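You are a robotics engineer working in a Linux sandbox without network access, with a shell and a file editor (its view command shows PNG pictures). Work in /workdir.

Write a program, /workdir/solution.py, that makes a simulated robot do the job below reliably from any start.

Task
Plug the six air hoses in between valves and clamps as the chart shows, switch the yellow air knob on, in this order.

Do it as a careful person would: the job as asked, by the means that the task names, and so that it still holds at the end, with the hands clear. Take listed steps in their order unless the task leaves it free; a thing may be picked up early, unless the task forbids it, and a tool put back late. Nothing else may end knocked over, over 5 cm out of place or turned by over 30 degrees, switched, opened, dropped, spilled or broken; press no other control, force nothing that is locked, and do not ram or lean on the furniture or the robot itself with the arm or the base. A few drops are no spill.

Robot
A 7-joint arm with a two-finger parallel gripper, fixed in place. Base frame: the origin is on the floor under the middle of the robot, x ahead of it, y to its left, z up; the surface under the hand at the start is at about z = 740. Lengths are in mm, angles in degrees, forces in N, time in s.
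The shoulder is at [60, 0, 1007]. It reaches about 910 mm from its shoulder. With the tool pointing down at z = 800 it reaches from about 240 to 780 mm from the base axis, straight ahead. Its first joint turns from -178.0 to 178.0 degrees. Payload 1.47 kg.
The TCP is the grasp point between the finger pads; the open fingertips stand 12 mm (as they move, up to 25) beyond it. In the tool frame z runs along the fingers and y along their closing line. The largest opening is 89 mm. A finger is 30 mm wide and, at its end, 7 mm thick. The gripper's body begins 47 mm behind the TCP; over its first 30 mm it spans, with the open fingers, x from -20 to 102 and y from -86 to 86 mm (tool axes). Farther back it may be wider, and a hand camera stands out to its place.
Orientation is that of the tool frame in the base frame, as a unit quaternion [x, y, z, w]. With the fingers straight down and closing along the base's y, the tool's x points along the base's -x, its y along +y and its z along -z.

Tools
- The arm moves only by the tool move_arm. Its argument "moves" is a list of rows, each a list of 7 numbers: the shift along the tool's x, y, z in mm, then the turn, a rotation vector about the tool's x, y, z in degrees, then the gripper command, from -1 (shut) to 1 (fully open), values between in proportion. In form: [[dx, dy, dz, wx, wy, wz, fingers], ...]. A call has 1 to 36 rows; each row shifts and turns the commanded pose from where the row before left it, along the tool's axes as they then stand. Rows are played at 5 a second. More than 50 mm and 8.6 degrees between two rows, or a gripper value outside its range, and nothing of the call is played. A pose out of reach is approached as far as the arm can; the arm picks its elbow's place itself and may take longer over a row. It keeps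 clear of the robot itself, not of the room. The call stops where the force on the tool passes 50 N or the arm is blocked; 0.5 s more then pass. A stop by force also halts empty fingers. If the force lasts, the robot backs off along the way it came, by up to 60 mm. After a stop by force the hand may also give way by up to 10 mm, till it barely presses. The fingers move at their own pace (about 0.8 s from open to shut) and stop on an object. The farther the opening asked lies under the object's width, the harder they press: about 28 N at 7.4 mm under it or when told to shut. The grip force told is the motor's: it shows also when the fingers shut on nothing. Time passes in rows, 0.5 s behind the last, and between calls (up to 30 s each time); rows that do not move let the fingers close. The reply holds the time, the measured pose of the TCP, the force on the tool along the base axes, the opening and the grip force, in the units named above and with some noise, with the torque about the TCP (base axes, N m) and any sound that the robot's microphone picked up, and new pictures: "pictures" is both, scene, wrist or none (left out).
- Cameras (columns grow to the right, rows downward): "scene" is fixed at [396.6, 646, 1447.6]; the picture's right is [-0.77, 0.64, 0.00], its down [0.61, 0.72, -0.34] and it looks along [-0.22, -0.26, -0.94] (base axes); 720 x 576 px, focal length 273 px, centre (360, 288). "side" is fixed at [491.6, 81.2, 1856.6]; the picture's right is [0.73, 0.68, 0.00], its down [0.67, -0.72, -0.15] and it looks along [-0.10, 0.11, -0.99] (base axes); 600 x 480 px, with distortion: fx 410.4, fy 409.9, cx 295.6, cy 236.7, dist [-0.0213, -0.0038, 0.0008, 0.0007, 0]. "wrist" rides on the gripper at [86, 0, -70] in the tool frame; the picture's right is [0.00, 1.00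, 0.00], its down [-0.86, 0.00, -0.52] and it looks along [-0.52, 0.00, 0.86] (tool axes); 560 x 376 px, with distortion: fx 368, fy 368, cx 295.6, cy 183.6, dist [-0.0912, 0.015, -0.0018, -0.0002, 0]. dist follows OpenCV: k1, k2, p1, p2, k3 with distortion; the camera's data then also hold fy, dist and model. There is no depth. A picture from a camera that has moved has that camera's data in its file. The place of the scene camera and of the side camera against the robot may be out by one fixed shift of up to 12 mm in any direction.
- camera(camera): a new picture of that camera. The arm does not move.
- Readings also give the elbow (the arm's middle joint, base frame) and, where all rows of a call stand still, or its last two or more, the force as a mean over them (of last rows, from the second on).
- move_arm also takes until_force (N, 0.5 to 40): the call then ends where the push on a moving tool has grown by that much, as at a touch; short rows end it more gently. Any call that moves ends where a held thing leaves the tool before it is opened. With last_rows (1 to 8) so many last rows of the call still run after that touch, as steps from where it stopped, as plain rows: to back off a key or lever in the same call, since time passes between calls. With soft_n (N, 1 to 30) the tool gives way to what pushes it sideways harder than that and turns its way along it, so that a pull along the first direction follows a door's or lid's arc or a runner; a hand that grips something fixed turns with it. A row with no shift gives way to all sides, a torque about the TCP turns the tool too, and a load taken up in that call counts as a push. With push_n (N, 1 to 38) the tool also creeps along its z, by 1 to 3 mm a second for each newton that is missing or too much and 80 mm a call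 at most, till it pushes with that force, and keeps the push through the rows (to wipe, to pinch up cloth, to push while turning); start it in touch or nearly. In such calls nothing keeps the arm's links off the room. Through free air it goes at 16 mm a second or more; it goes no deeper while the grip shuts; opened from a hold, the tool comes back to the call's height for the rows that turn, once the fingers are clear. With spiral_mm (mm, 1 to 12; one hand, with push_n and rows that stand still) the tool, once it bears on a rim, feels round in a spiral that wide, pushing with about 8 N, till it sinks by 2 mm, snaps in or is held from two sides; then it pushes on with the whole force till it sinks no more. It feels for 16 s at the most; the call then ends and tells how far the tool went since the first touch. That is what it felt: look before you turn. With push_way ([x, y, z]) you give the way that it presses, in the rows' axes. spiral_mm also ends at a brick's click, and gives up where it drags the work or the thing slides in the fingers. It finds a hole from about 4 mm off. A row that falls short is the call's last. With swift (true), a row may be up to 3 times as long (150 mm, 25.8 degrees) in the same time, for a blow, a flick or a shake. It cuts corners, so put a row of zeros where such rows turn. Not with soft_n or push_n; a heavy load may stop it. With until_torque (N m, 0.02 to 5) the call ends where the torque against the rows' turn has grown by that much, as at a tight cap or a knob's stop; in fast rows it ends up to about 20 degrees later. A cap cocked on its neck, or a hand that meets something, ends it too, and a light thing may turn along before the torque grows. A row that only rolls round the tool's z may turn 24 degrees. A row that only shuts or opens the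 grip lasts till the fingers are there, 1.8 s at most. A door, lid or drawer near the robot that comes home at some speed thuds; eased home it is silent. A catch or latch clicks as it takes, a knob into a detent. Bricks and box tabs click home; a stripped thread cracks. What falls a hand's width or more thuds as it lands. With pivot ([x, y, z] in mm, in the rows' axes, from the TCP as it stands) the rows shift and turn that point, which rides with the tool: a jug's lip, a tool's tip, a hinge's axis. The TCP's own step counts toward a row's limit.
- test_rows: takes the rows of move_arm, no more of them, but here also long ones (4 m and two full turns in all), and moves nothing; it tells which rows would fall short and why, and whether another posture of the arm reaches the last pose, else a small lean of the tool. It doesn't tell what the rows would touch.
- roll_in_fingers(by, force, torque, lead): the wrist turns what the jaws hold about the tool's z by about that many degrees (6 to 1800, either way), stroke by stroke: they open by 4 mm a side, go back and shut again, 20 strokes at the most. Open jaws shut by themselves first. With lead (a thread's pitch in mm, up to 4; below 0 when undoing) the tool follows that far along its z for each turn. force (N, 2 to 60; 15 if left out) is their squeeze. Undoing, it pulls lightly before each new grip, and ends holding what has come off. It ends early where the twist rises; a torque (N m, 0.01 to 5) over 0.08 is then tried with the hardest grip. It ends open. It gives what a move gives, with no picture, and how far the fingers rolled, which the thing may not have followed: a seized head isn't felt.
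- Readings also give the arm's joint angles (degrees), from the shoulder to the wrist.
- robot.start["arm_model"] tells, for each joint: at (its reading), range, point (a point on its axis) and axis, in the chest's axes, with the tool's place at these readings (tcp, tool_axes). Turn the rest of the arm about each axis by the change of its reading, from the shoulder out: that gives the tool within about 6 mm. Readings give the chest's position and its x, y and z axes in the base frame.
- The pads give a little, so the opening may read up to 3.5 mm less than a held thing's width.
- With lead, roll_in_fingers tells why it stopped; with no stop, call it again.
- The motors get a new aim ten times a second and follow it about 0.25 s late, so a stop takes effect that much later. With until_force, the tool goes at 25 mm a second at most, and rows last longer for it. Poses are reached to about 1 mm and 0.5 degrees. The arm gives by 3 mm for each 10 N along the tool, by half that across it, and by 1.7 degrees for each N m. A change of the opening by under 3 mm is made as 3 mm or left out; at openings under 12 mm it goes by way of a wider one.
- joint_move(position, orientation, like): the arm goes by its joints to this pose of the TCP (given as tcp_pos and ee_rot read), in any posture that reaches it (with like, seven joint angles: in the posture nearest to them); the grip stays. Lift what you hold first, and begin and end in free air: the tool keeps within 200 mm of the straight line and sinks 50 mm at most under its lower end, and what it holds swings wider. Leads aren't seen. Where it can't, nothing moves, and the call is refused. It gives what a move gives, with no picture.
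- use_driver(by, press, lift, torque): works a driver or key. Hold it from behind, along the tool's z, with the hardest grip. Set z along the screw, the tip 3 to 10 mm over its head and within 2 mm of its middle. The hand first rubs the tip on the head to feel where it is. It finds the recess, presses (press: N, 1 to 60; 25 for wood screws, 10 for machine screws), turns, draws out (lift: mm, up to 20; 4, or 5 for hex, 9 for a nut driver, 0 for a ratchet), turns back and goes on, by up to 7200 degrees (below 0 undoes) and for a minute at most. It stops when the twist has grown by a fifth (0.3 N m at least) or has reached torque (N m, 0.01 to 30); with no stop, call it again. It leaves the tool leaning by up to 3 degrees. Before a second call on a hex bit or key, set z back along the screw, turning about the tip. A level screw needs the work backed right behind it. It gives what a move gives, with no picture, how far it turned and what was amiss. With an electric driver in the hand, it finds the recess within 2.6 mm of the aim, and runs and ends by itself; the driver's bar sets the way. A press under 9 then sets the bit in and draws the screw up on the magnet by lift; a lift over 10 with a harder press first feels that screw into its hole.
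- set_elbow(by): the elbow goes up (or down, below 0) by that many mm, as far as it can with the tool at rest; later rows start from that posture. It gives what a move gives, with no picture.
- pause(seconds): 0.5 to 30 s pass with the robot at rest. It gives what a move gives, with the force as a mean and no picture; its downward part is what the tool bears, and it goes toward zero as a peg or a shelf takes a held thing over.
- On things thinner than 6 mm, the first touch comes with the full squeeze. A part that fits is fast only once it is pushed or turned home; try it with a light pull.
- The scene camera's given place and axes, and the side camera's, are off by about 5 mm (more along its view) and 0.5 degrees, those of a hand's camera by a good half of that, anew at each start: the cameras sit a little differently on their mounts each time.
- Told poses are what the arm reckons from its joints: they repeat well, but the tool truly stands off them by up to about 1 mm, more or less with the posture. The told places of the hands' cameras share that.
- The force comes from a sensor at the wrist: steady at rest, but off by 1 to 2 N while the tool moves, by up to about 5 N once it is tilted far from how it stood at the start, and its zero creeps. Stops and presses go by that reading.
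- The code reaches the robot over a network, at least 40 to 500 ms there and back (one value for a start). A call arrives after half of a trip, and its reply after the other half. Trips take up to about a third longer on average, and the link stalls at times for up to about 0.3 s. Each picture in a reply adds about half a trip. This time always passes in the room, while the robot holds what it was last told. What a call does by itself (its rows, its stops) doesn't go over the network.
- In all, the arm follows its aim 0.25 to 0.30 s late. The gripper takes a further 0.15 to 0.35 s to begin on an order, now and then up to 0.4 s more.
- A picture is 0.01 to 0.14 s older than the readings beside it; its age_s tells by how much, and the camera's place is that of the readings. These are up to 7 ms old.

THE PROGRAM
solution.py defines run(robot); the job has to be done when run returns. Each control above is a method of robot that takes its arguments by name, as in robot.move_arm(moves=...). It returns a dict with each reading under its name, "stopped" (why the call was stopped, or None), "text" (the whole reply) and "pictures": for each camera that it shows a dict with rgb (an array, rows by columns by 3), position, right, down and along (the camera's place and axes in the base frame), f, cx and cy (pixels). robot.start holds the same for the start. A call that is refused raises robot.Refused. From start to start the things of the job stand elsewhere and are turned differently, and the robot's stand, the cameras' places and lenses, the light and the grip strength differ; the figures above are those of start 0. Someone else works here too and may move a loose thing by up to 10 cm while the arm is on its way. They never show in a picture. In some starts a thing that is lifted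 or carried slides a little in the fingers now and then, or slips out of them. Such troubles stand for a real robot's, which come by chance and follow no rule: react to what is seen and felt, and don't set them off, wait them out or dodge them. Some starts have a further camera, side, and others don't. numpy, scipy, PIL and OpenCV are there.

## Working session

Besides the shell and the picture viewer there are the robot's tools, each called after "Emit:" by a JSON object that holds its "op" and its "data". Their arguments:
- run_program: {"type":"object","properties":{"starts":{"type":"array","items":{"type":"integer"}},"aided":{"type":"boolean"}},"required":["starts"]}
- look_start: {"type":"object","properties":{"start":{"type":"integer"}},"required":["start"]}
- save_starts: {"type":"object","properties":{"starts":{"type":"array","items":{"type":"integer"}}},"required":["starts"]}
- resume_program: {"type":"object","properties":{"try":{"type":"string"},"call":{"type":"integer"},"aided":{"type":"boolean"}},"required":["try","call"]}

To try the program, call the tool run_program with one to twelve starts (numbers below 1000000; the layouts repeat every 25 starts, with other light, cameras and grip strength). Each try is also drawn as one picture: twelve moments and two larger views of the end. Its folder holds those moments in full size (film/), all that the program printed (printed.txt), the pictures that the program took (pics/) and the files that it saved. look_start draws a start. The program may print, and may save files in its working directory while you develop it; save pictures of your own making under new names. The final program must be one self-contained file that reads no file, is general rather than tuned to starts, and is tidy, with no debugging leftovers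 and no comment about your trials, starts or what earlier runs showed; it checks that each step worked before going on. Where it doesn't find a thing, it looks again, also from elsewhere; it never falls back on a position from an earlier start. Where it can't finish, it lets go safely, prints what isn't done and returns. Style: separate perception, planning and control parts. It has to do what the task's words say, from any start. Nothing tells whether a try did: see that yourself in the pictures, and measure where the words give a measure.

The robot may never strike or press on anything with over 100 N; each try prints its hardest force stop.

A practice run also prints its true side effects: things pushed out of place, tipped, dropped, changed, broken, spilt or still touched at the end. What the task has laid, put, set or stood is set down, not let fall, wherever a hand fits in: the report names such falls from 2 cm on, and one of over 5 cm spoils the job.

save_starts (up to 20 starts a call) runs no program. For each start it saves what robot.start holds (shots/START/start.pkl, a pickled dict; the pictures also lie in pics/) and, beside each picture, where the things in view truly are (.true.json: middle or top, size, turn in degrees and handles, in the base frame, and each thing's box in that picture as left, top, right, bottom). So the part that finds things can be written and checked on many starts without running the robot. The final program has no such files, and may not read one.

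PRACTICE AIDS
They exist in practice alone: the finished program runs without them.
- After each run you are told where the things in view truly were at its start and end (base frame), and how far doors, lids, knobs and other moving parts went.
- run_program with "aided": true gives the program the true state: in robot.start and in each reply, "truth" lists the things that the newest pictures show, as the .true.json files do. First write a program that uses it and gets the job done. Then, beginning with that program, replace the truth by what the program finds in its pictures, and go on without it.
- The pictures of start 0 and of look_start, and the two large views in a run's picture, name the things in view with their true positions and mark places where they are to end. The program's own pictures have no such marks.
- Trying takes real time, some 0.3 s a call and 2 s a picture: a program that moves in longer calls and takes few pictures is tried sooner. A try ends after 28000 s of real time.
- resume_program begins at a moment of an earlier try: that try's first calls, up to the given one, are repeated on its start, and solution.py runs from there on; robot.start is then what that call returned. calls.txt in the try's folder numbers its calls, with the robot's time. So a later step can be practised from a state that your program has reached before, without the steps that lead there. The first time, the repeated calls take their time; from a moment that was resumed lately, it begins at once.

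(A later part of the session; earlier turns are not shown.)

View /workdir/tmp/a.png

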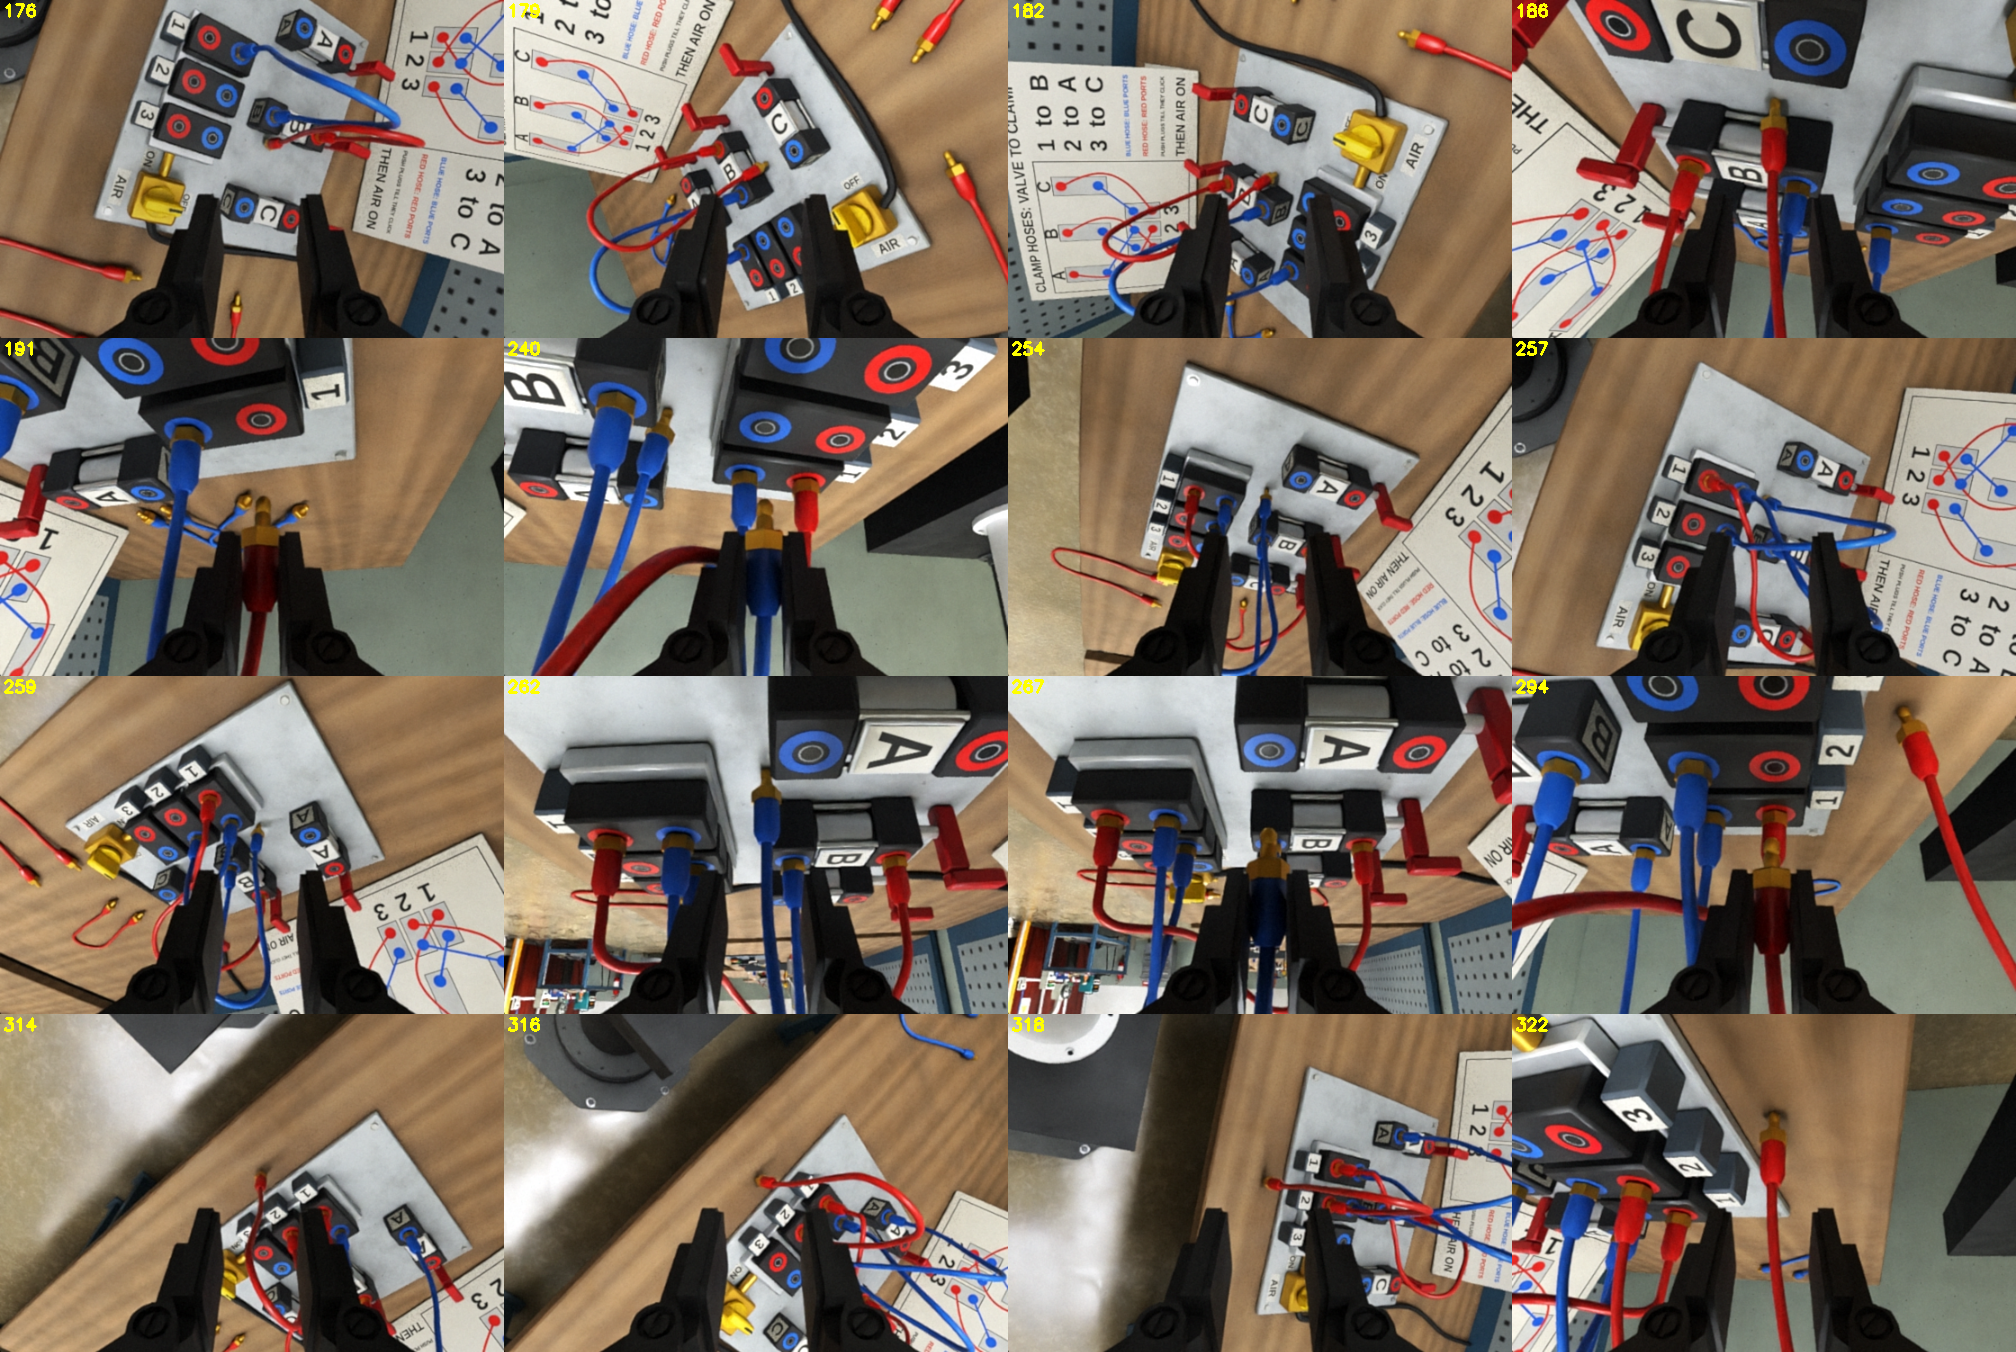

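```bash
cd /workdir; ls; ls src dev; wc -l src/*.py; cat src/a_geometry.py
```

```text
__pycache__
dev
pics
runs
shots
solution.py
src
start0
tmp
dev:
base.py
boxes.py
calib.py
coarse.pkl
coarse.py
ctx.py
e1.py
e2.py
e3.py
e4.py
ed.py
ex.py
fake.py
feas.py
grid.py
grip.py
kin.py
kinl.py
lib.py
logs.py
m.py
mk.sh
mont.py
mont2.py
off0.pkl
prof.py
rect.py
resume.py
stats.py
survey.py
t1.py
t2.py
t3.py
t4.py
t5.py
t6.py
t7.py
tap.py
tri.py
x1.py
x2.py
x3.py
x4.py
x5.py

src:
a_geometry.py
b_views.py
c_things.py
d_postures.py
e_plans.py
f_control.py
g_job.py
  286 src/a_geometry.py
  193 src/b_views.py
  318 src/c_things.py
  241 src/d_postures.py
  380 src/e_plans.py
  158 src/f_control.py
  377 src/g_job.py
 1953 total
"""Plug six air hoses in between valves and clamps as the chart shows, then turn the air on.

Lengths are in mm, angles in degrees, forces in N. The file has five parts: the known shapes of
robot and panel, perception, planning, control, and the job itself.
"""
import itertools
from dataclasses import dataclass
from functools import cached_property, lru_cache

import cv2
import numpy as np
from scipy.optimize import least_squares
from scipy.sparse.csgraph import dijkstra
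from scipy.spatial.transform import Rotation

# =================================================================================================
# Shapes and kinematics
# =================================================================================================

UP = np.array([0.0, 0.0, 1.0])
BENCH_Z = 740.0

# The panel's frame: u runs from the valves to the clamps, v to the left, z is the base frame's.
VALVES = {"1": 48.0, "2": 0.0, "3": -48.0}
CLAMPS = {"A": 112.0, "B": 0.0, "C": -112.0}
PORTS = {(name, colour): np.array([u, v, 791.3])
         for name, v in VALVES.items() for colour, u in (("red", -70.0), ("blue", -32.0))}
PORTS.update({(name, colour): np.array([u, v, 790.0])
              for name, v in CLAMPS.items() for colour, u in (("red", 103.0), ("blue", 33.0))})
KNOB = np.array([-62.0, -130.0, 806.0])

# Solid parts as (u from, u to, v from, v to, z from, z to).
KNOB_HANDLE = (-82, -42, -150, -110, 770, 807)
PANEL_PARTS = [(-118, 172, -170, 170, 700, 750), (-90, -12, -76, 76, 700, 764),
               (-86, -38, -154, -106, 700, 777), (-68, -56, -106, -76, 700, 768),
               (-70, 260, -188, -170, 700, 751)]
for _v in VALVES.values():
    PANEL_PARTS += [(-89, -13, _v - 20, _v + 20, 700, 791), (-113, -89, _v - 12, _v + 12, 700, 783)]
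for _v in CLAMPS.values():
    PANEL_PARTS += [(18, 118, _v - 18, _v + 18, 700, 790), (118, 140, _v - 6, _v + 6, 700, 777),
                    (136, 153, _v - 7, _v + 7, 700, 819), (136, 178, _v - 7, _v + 7, 804, 819)]
PLATE_MIDDLE = (-114, 168, -166, 166, 749, 750)
BENCH_FRONT = -212.0

# Parts of the panel that share a colour with the plugs.
PAINTED = {colour: [(u - 15, u + 15, v - 15, v + 15, z - 1, z + 1)
                    for (_, tint), (u, v, z) in PORTS.items() if tint == colour]
           for colour in ("red", "blue")}
PAINTED["red"] += [(132, 182, v - 11, v + 11, 762, 823) for v in CLAMPS.values()]
PAINTED["brass"] = [(-90, -34, -158, -102, 748, 810), (-71, -53, -106, -74, 752, 772)]

# A plug from hose to tip: (station from, station to, radius, whether it is brass).
PLUG_PARTS = [(-40.0, -23.0, 3.0, False), (-23.0, -18.5, 5.3, False), (-18.5, 1.0, 7.0, False),
              (1.0, 9.0, 7.5, True), (9.0, 21.0, 3.3, True), (21.0, 23.0, 2.2, True)]
PLUG_TIP = 23.0
PLUG_WIDTH = 14.4
SEATED_HEIGHT = 8.0
LYING_Z = BENCH_Z + 8.0
HOSE_RADIUS = 3.0
HOSE_LENGTH = 378.0
# How far a resting hose turns in each of 30 steps from a plug to the top of its bend.
HOSE_BENDS = np.interp(np.arange(30), [12, 19, 23, 29], [0.0, 1.2, 11.0, 11.5])

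FULL_GAP = 88.7
LENS_PLACE = np.array([86.0, 0.0, -70.0])
LENS_AXES = np.array([[0.0, 1.0, 0.0], [-0.856, 0.0, -0.517], [-0.517, 0.0, 0.856]])

SHOULDER = np.array([60.0, 0.0, 1007.0])
MAST = np.array([-99.0, 174.0])
LINK_TWIST = np.radians([0, -90, 90, 90, 90, 90, -90])
LINK_A = np.array([0, 0, 0, 52.5, 77.5, 0, 76.0])
LINK_D = np.array([0, 0, 293.0, 0, 342.5, 0, 247.0])
JOINT_SIGN = np.array([1, 1, 1, -1, 1, 1, 1])
JOINT_ZERO = np.array([0, 0, 0, 180, 0, 0, 0])
JOINT_RANGE = np.array([[-175.0, 175], [-116, 118], [-175, 175], [-3, 181], [-175, 175],
                        [-95, 178], [-175, 175]])


def unit(v):
    v = np.asarray(v, float)
    return v / (np.linalg.norm(v, axis=-1, keepdims=True) + 1e-12)


def distance(a, b):
    return np.linalg.norm(np.asarray(a) - b, axis=-1)


def segment_points(a, b, count):
    shares = np.linspace(0, 1, count)[:, None]
    return a[..., None, :] + shares * (b - a)[..., None, :]


def heading(angle):
    return np.array([np.cos(np.radians(angle)), np.sin(np.radians(angle)), 0.0])


def bearing(v):
    return np.degrees(np.arctan2(v[..., 1], v[..., 0]))


def wrapped(angle):
    return (angle + 180.0) % 360.0 - 180.0


def angle_between(a, b):
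    return np.degrees(np.arccos(np.clip(np.sum(unit(a) * unit(b), axis=-1), -1, 1)))


def turn(axis, angle):
    return Rotation.from_rotvec(unit(axis) * np.radians(angle)).as_matrix()


def across(axis, upward=UP):
    """Two unit vectors square to an axis and to each other, the first also square to upward."""
    first = unit(np.cross(axis, upward if abs(axis @ upward) < 0.99 else np.roll(upward, 1)))
    return first, np.cross(axis, first)


@dataclass
class Pose:
    """A place and the axes (columns) of the tool or of the panel, in the base frame."""
    p: np.ndarray
    R: np.ndarray

    def shifted(self, by):
        return Pose(self.p + by, self.R)

    def raised(self, by):
        return self.shifted(by * UP)

    def turned(self, R, about):
        return Pose(about + R @ (self.p - about), R @ self.R)

    def to_world(self, points):
        return np.asarray(points) @ self.R.T + self.p

    def to_local(self, points):
        return (np.asarray(points) - self.p) @ self.R

    def turn_to(self, other):
        return Rotation.from_matrix(other.R @ self.R.T).as_rotvec(degrees=True)

    def towards(self, other, share):
        part = Rotation.from_rotvec(share * self.turn_to(other), degrees=True).as_matrix()
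        return Pose(self.p + share * (other.p - self.p), part @ self.R)


@dataclass
class Plug:
    """A plug's middle and its axis, which points to the tip."""
    centre: np.ndarray
    axis: np.ndarray

    def at(self, station):
        return self.centre + np.multiply.outer(station, self.axis)

    def to_world(self, pose):
        return Plug(pose.to_world(self.centre), pose.R @ self.axis)

    def to_local(self, pose):
        return Plug(pose.to_local(self.centre), self.axis @ pose.R)


def fingertip_z(gap):
    return -30.0 + np.sqrt(55.0 ** 2 - (gap / 2 - 8.85) ** 2)


def finger_boxes(gap):
    """Pad and shank of both fingers as (x from, x to, y from, y to, z from, z to), tool frame."""
    y, z = gap / 2, fingertip_z(gap)
    one = [(-15, 15, y, y + 7, z - 19, z), (-15, 15, y, y + 13, z - 42, z - 19)]
    return one + [(a, b, -d, -c, e, f) for a, b, c, d, e, f in one]


def body_boxes(gap):
    """Knuckles, housing, the block on its back, the camera and its strut, tool frame."""
    y, z = gap / 2, fingertip_z(gap)
    return [(-15, 15, y, y + 28, -62, z - 42), (-15, 15, -y - 28, -y, -62, z - 42),
            (-12, 12, -y - 46, y + 46, -90, -45), (-24, 24, -48, 48, -85, -47),
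            (-37, 37, -50, 50, -185, -85), (-59, -30, -22, 22, -127, -85),
            (74, 107, -21, 21, -100, -64), (35, 80, -7, 7, -130, -90)]


def box_distance(points, boxes):
    """Signed distance of each point to the nearest box."""
    boxes = np.asarray(boxes, float)
    best = np.full(points.shape[:-1], np.inf)
    for low, high in zip(boxes[:, 0::2], boxes[:, 1::2]):
        d = np.maximum(low - points, points - high)
        outside = np.sqrt(np.sum(np.maximum(d, 0) ** 2, axis=-1))
        best = np.minimum(best, outside + np.minimum(d.max(axis=-1), 0))
    return best


def box_range(frame, boxes, eye, rays):
    """How far each ray goes from the eye till it meets one of a frame's boxes."""
    boxes, ways = np.asarray(boxes, float), (rays @ frame.R)[:, None] + 1e-9
    low, high = ((boxes[:, k::2] - frame.to_local(eye)) / ways for k in (0, 1))
    enter, leave = np.minimum(low, high).max(axis=-1), np.maximum(low, high).min(axis=-1)
    return np.where((enter < leave) & (leave > 0), enter, np.inf).min(axis=-1)


def box_points(boxes, spacing):
    """A lattice of points on the faces of boxes."""
    points = []
    for box in boxes:
        ticks = [np.linspace(a, b, int(np.ceil((b - a) / spacing)) + 1)
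                 for a, b in zip(box[0::2], box[1::2])]
        lattice = np.stack(np.meshgrid(*ticks), axis=-1).reshape(-1, 3)
        points.append(lattice[box_distance(lattice, [box]) > -1e-6])
    return np.vstack(points)


def link_turn(joint, angle):
    c, s, one = np.cos(angle), np.sin(angle), np.ones_like(angle)
    ct, st = np.cos(LINK_TWIST[joint]), np.sin(LINK_TWIST[joint])
    rows = [c, -s, 0 * one, s * ct, c * ct, -st * one, s * st, c * st, ct * one]
    return np.stack(rows, axis=-1).reshape(np.shape(angle) + (3, 3))


def link_frames(q):
    """Origins and axes of the seven links for joint angles q; the last link is the tool."""
    q = np.radians(np.asarray(q, float) * JOINT_SIGN + JOINT_ZERO)
    p, R = SHOULDER, np.broadcast_to(np.eye(3), q.shape[:-1] + (3, 3))
    origins, axes = [], []
    for joint in range(7):
        p = p + R[..., 0] * LINK_A[joint]
        R = R @ link_turn(joint, q[..., joint])
        p = p + R[..., 2] * LINK_D[joint]
        origins.append(p)
        axes.append(R)
    return np.stack(origins, axis=-2), np.stack(axes, axis=-3)


def joint_margin(q):
    return np.minimum(q - JOINT_RANGE[:, 0], JOINT_RANGE[:, 1] - q).min(axis=-1)


def inverse_kinematics(pose):
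    """Joint angles that reach a pose, for a sweep of the last joint."""
    q7 = np.radians(np.arange(-170.0, 171.0, 2.5))
    R6 = pose.R @ np.swapaxes(link_turn(6, q7), -1, -2)
    wrist = pose.p - pose.R[:, 2] * LINK_D[6] - R6[..., 0] * LINK_A[6]
    shoulder = np.einsum("nji,nj->ni", R6, SHOULDER - wrist)
    upper, fore = np.hypot(LINK_A[3], LINK_D[2]), np.hypot(LINK_A[4], LINK_D[4])
    with np.errstate(invalid="ignore", divide="ignore"):
        bend = np.arccos((upper ** 2 + fore ** 2 - np.sum(shoulder ** 2, 1)) / (2 * upper * fore))
        q4 = bend - np.arctan2(LINK_A[3], LINK_D[2]) - np.arctan2(LINK_A[4], LINK_D[4])
        radial = -LINK_A[3] * np.cos(q4) - LINK_D[2] * np.sin(q4) - LINK_A[4]
        axial = -LINK_A[3] * np.sin(q4) + LINK_D[2] * np.cos(q4) - LINK_D[4]
        roll = np.arcsin(shoulder[:, 2] / radial)
    found = []
    for q5 in (roll, np.pi - roll):
        q6 = np.arctan2(axial, radial * np.cos(q5)) - np.arctan2(shoulder[:, 1], shoulder[:, 0])
        R3 = R6 @ np.swapaxes(link_turn(3, q4) @ link_turn(4, q5) @ link_turn(5, q6), -1, -2)
        for side in (1, -1):
            q1 = np.arctan2(side * R3[:, 1, 2], side * R3[:, 0, 2])
            q2 = side * np.arccos(np.clip(R3[:, 2, 2], -1, 1))
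            q3 = np.arctan2(side * R3[:, 2, 1], -side * R3[:, 2, 0])
            found.append(np.column_stack([q1, q2, q3, q4, q5, q6, q7]))
    q = np.degrees(np.vstack(found))
    q = wrapped((q[np.isfinite(q).all(axis=1)] - JOINT_ZERO) * JOINT_SIGN)
    return q[joint_margin(q) > 5]


def track(q, poses):
    """Follow poses from each of the postures q with the least joint motion.

    Returns the joint angles (pose, posture, joint) and which postures never fell short.
    """
    q, trail = np.array(q, float), []
    kept = np.ones(len(q), bool)
    for pose in poses:
        for _ in range(3):
            origins, axes = link_frames(q)
            miss = Rotation.from_matrix(pose.R @ np.swapaxes(axes[:, 6], 1, 2)).as_rotvec()
            error = np.hstack([pose.p - origins[:, 6], 200 * miss])
            spin = axes[..., 2] * JOINT_SIGN[:, None]
            jacobian = np.concatenate([np.cross(spin, origins[:, 6:] - origins), 200 * spin], 2)
            normal = np.swapaxes(jacobian, 1, 2) @ jacobian + 25 * np.eye(6)
            q = q + np.degrees(jacobian @ np.linalg.solve(normal, error[..., None]))[..., 0]
        kept &= (np.linalg.norm(error, axis=1) < 2) & (joint_margin(q) > 5)
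        trail.append(q)
    return np.array(trail), kept
```

```bash
cd /workdir; cat src/d_postures.py
```

```text
# =================================================================================================
# Planning
# =================================================================================================

FURNITURE = [(BENCH_FRONT, 600, -1000, 1000, 0, BENCH_Z), (470, 900, -1000, 1000, 0, 2000),
             (-1500, 900, 820, 1200, 0, 2000)]
ARCH_TOP = 995.0


@lru_cache(maxsize=None)
def hand_points(gap, spacing):
    """Points on the fingers and on the rest of the hand, in the tool frame."""
    return box_points(finger_boxes(gap), spacing / 2), box_points(body_boxes(gap), spacing)


def plug_beads(plug):
    """Balls that fill a plug, as rows of x, y, z and radius."""
    return np.column_stack([plug.at(np.array([-19.0, -12, -4, 4, 12, 20])), [5, 7, 7, 8, 4, 3]])


def hose_beads(line):
    points = along_line(line, np.arange(0, len(line) - 0.9, 0.5))
    return np.column_stack([points, np.full(len(points), HOSE_RADIUS)])


def arch_beads(plug, other):
    """Balls along the likely arch of a hose between two plugs, wider where it is less sure."""
    t = np.linspace(0, 1, 41)[:, None]
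    weights = np.hstack([(1 - t) ** 3, 3 * t * (1 - t) ** 2, 3 * t ** 2 * (1 - t), t ** 3])
    for reach in np.arange(20.0, 300, 10):
        stations = -PLUG_TIP - np.array([0, reach])
        line = weights @ np.vstack([plug.at(stations), other.at(stations[::-1])])
        along = np.append(0, np.cumsum(distance(line[1:], line[:-1])))
        if along[-1] > HOSE_LENGTH:
            break
    even = along_line(line, np.interp(t[:, 0] * along[-1], along, np.arange(len(line))))
    return np.column_stack([even, HOSE_RADIUS + 40 * np.minimum(t, 1 - t)])


def densified(poses, step=60.0, spin=15.0):
    """The poses with so many between them that no step is longer or turns farther."""
    dense = [poses[0]]
    for a, b in zip(poses, poses[1:]):
        count = int(np.ceil(max(distance(a.p, b.p) / step, np.linalg.norm(a.turn_to(b)) / spin)))
        dense += [a.towards(b, k / count) for k in range(1, count + 1)]
    return dense


class Room:
    """What the arm has to keep clear of."""

    def __init__(self, panel, cameras):
        self.panel, self.cameras = panel, np.array(cameras)
        self.seated = set()
        self.arches = {}
        self.loose_end = None

    def place(self, u, v, z):
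        return self.panel.to_world(np.array([u, v, z], float))

    def way(self, angle, tilt=90.0):
        """A direction that leans from straight down towards an angle in the panel's frame."""
        return (np.sin(np.radians(tilt)) * self.panel.R @ heading(angle)
                - np.cos(np.radians(tilt)) * UP)

    def seated_plug(self, port):
        return Plug(self.panel.to_world(PORTS[port]) + SEATED_HEIGHT * UP, -UP)

    def furniture_distance(self, points):
        local = self.panel.to_local(points)
        u, v, z = np.moveaxis(local, -1, 0)
        chart = np.maximum.reduce([0.95 * (185 + 0.3 * (z - BENCH_Z) - u), z - 1040,
                                   -220 - v, v - 420])
        cameras = distance(points[..., None, :], self.cameras).min(axis=-1) - 50
        return np.minimum.reduce([box_distance(local, FURNITURE), chart, cameras])

    def solid_distance(self, points):
        plugs = [(u - 7, u + 7, v - 7, v + 7, 700, z + SEATED_HEIGHT + PLUG_TIP)
                 for u, v, z in (PORTS[port] for port in self.seated)]
        gaps = self.furniture_distance(points)
        local = self.panel.to_local(points)
        low = local[..., 2] < 840
        gaps[low] = np.minimum(gaps[low], box_distance(local[low], PANEL_PARTS + plugs))
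        return gaps

    def open_distance(self, points):
        """The distance from the furniture and from all space that the panel's hoses may take."""
        spaces = [(-110, 180, -150, 150, 700, ARCH_TOP if self.seated else 830)]
        if self.loose_end is not None:
            u, v, _ = self.panel.to_local(self.loose_end)
            spaces.append((u - 40, u + 40, v - 40, v + 40, 700, ARCH_TOP))
        return np.minimum(self.furniture_distance(points),
                          box_distance(self.panel.to_local(points), spaces))

    def brushing(self, poses, gap, beads=()):
        """For each pose, how much the hand brushes hoses; infinite where it meets a solid."""
        p, R = np.array([pose.p for pose in poses])[:, None], np.array([pose.R for pose in poses])
        fingers, body = (self.solid_distance(p + points @ np.swapaxes(R, 1, 2)).min(axis=1)
                         for points in hand_points(gap, 16))
        beads = np.vstack([np.reshape(beads, (-1, 4)), *self.arches.values()])
        apart = box_distance((beads[:, :3] - p) @ R, finger_boxes(gap) + body_boxes(gap))
        brushed = 4 * np.clip(1 - apart / (beads[:, 3] + 4), 0, 2).sum(axis=1)
        return np.where((fingers > 2.5) & (body > 5), brushed, np.inf)

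    def above(self, pose):
        """A pose raised into open air."""
        outline = pose.to_world(np.vstack(hand_points(FULL_GAP, 200)))
        heights = np.arange(0.0, 400, 20)
        clear = self.open_distance(outline + heights[:, None, None] * UP).min(axis=1) > 20
        return pose.raised(heights[clear.argmax() if clear.any() else -1])

    def arm_clearance(self, q):
        """How far the links keep from the room, and the hand from the robot itself."""
        origins, axes = link_frames(q)
        upper = segment_points(origins[..., 0, :], origins[..., 3, :], 4)
        crook = origins[..., 3, :] + axes[..., 3, :, 0] * LINK_A[4]
        fore = segment_points(crook, origins[..., 4, :], 5)
        flange = origins[..., 6, :] - axes[..., 6, :, 2] * LINK_D[6]
        wrist = np.stack([origins[..., 4, :], flange], axis=-2)
        links = np.concatenate([upper[..., 1:, :], fore, wrist], axis=-2)
        corners = np.array([[0, 0, 0], [0, 0, -80], [0, 0, -150], [80, 0, -82.0]])
        hand = origins[..., 6:, :] + corners @ np.swapaxes(axes[..., 6, :, :], -1, -2)
        column = np.broadcast_to(segment_points(SHOULDER - 330 * UP, SHOULDER, 5),
                                 upper.shape[:-2] + (5, 3))
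        trunk = np.concatenate([column, upper], axis=-2)
        outer = np.concatenate([hand, wrist], axis=-2)
        return np.minimum.reduce([
            self.furniture_distance(links).min(axis=-1) - 70,
            distance(np.concatenate([links, hand], axis=-2)[..., :2], MAST).min(axis=-1) - 140,
            distance(outer[..., None, :], trunk[..., None, :, :]).min(axis=(-1, -2)) - 140,
            distance(hand[..., None, :], fore[..., None, :, :]).min(axis=(-1, -2)) - 95])

    def air_around(self, q, held=None):
        """How far arm and hand keep from everything, and the hose of a held plug if there is one.

        That hose also has to hang over the bench.
        """
        origins, axes = link_frames(q)
        tcp, R = origins[..., 6, :], axes[..., 6, :, :]
        outline = np.vstack(hand_points(FULL_GAP, 200)) @ np.swapaxes(R, -1, -2)
        gaps = [self.open_distance(tcp[..., None, :] + outline).min(axis=-1) - 10,
                self.arm_clearance(q)]
        if held is not None:
            end = tcp - (280 + 100 * R[..., 2, :] @ held.axis)[..., None] * UP
            gaps += [self.open_distance(end), self.panel.to_local(end)[..., 0] - BENCH_FRONT]
        return np.minimum.reduce(gaps)


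def posture_cost(q):
    """Low for a posture with the elbow up, the wrist bent the usual way and no joint near a limit."""
    elbow = link_frames(q)[0][..., 3, 2]
    return (2 * np.maximum(25 - joint_margin(q), 0) + 60 * ramp(q[..., 5], 25, -15)
            + 0.3 * np.maximum(SHOULDER[2] + 150 - elbow, 0)
            + 0.2 * np.maximum(np.abs(q[..., 2]) - 70, 0))


def reach_cost(pose):
    q = inverse_kinematics(pose)
    return posture_cost(q).min() if len(q) else np.inf


def travel(q, other):
    return np.abs(q - other).max(axis=-1) + 0.3 * np.abs(q - other).sum(axis=-1)


def best_posture(room, poses, near):
    """The posture for the first pose from which the arm follows all: (cost, first, last) or None."""
    if not all(len(inverse_kinematics(pose)) for pose in poses[:0:-1]):
        return None
    q = inverse_kinematics(poses[0])
    q = q[room.arm_clearance(q) > 0] if len(q) else q
    if not len(q):
        return None
    effort = 0.15 * travel(q, near)
    order = np.argsort(effort + posture_cost(q))[:120]
    chosen = order[::max(len(order) // 30, 1)]
    trail, kept = track(q[chosen], densified(poses))
    kept &= (room.arm_clearance(trail) > 0).all(axis=0)
    jerk = np.abs(np.diff(trail, axis=0, prepend=trail[:1])).max(axis=(0, 2))
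    cost = effort[chosen] + posture_cost(trail).max(axis=0) + np.maximum(jerk - 20, 0)
    best = np.where(kept & (jerk < 50), cost, np.inf).argmin()
    return (cost[best], trail[0, best], trail[-1, best]) if kept[best] and jerk[best] < 50 else None


def plan_route(room, start, goal, held=None):
    """Postures that lead through open air to the goal, also for a held plug's hose; or None."""
    least = np.clip(room.air_around(np.array([start, goal]), held).min(), -15, 0) - 3

    @lru_cache(maxsize=None)
    def passable(a, b):
        path = segment_points(stops[a], stops[b], 26)[1:-1]
        return room.air_around(path, held).min() > least

    chance = np.random.default_rng(0)
    vias = (start + chance.uniform(0, 1, (900, 1)) * (goal - start)
            + chance.normal(0, 1, (900, 7)) * chance.choice([8, 16, 30, 50], (900, 1)))
    vias = vias[(joint_margin(vias) > 5) & (room.air_around(vias, held) > 15)]
    stops = np.vstack([start, goal, vias[:200]])
    places = link_frames(stops)[0][:, 6]
    costs = 20 + travel(stops[:, None], stops) + 0.1 * distance(places[:, None], places)
    for _ in range(300):
        lengths, before = dijkstra(costs, indices=1, return_predecessors=True)
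        if not np.isfinite(lengths[0]):
            break
        route = [0]
        while route[-1] != 1:
            route.append(before[route[-1]])
        blocked = [step for step in zip(route, route[1:]) if not passable(*step)]
        if not blocked:
            return list(stops[route[1:]])
        for a, b in blocked:
            costs[a, b] = costs[b, a] = np.inf
    return None


def swings_wide(start, goal):
    """Whether the tool strays far from the straight line between two postures."""
    path = link_frames(segment_points(start, goal, 15))[0][:, 6]
    line = segment_points(path[0], path[-1], 40)
    return (distance(path[:, None], line).min(axis=1).max() > 160
            or path[:, 2].min() < line[:, 2].min() - 35 or np.abs(goal - start).max() > 150)


def looking_pose(target, way, reach, down):
    """The tool's pose with its camera looking this way at a target; down is the picture's."""
    way = unit(way)
    right = unit(np.cross(down, way))
    R = np.column_stack([right, np.cross(way, right), way]) @ LENS_AXES
    return Pose(target - reach * way - R @ LENS_PLACE, Rotation.from_matrix(R).as_matrix())


def best_viewpoints(room, poses, near):
    """The postures for those of some (penalty, pose) that lie in open air, the easiest first."""
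    options = []
    for penalty, pose in poses:
        found = best_posture(room, [pose], near)
        if found and room.air_around(found[1]) > 0:
            options.append((penalty + found[0], found[1]))
    return [posture for _, posture in sorted(options, key=lambda option: option[0])]
```

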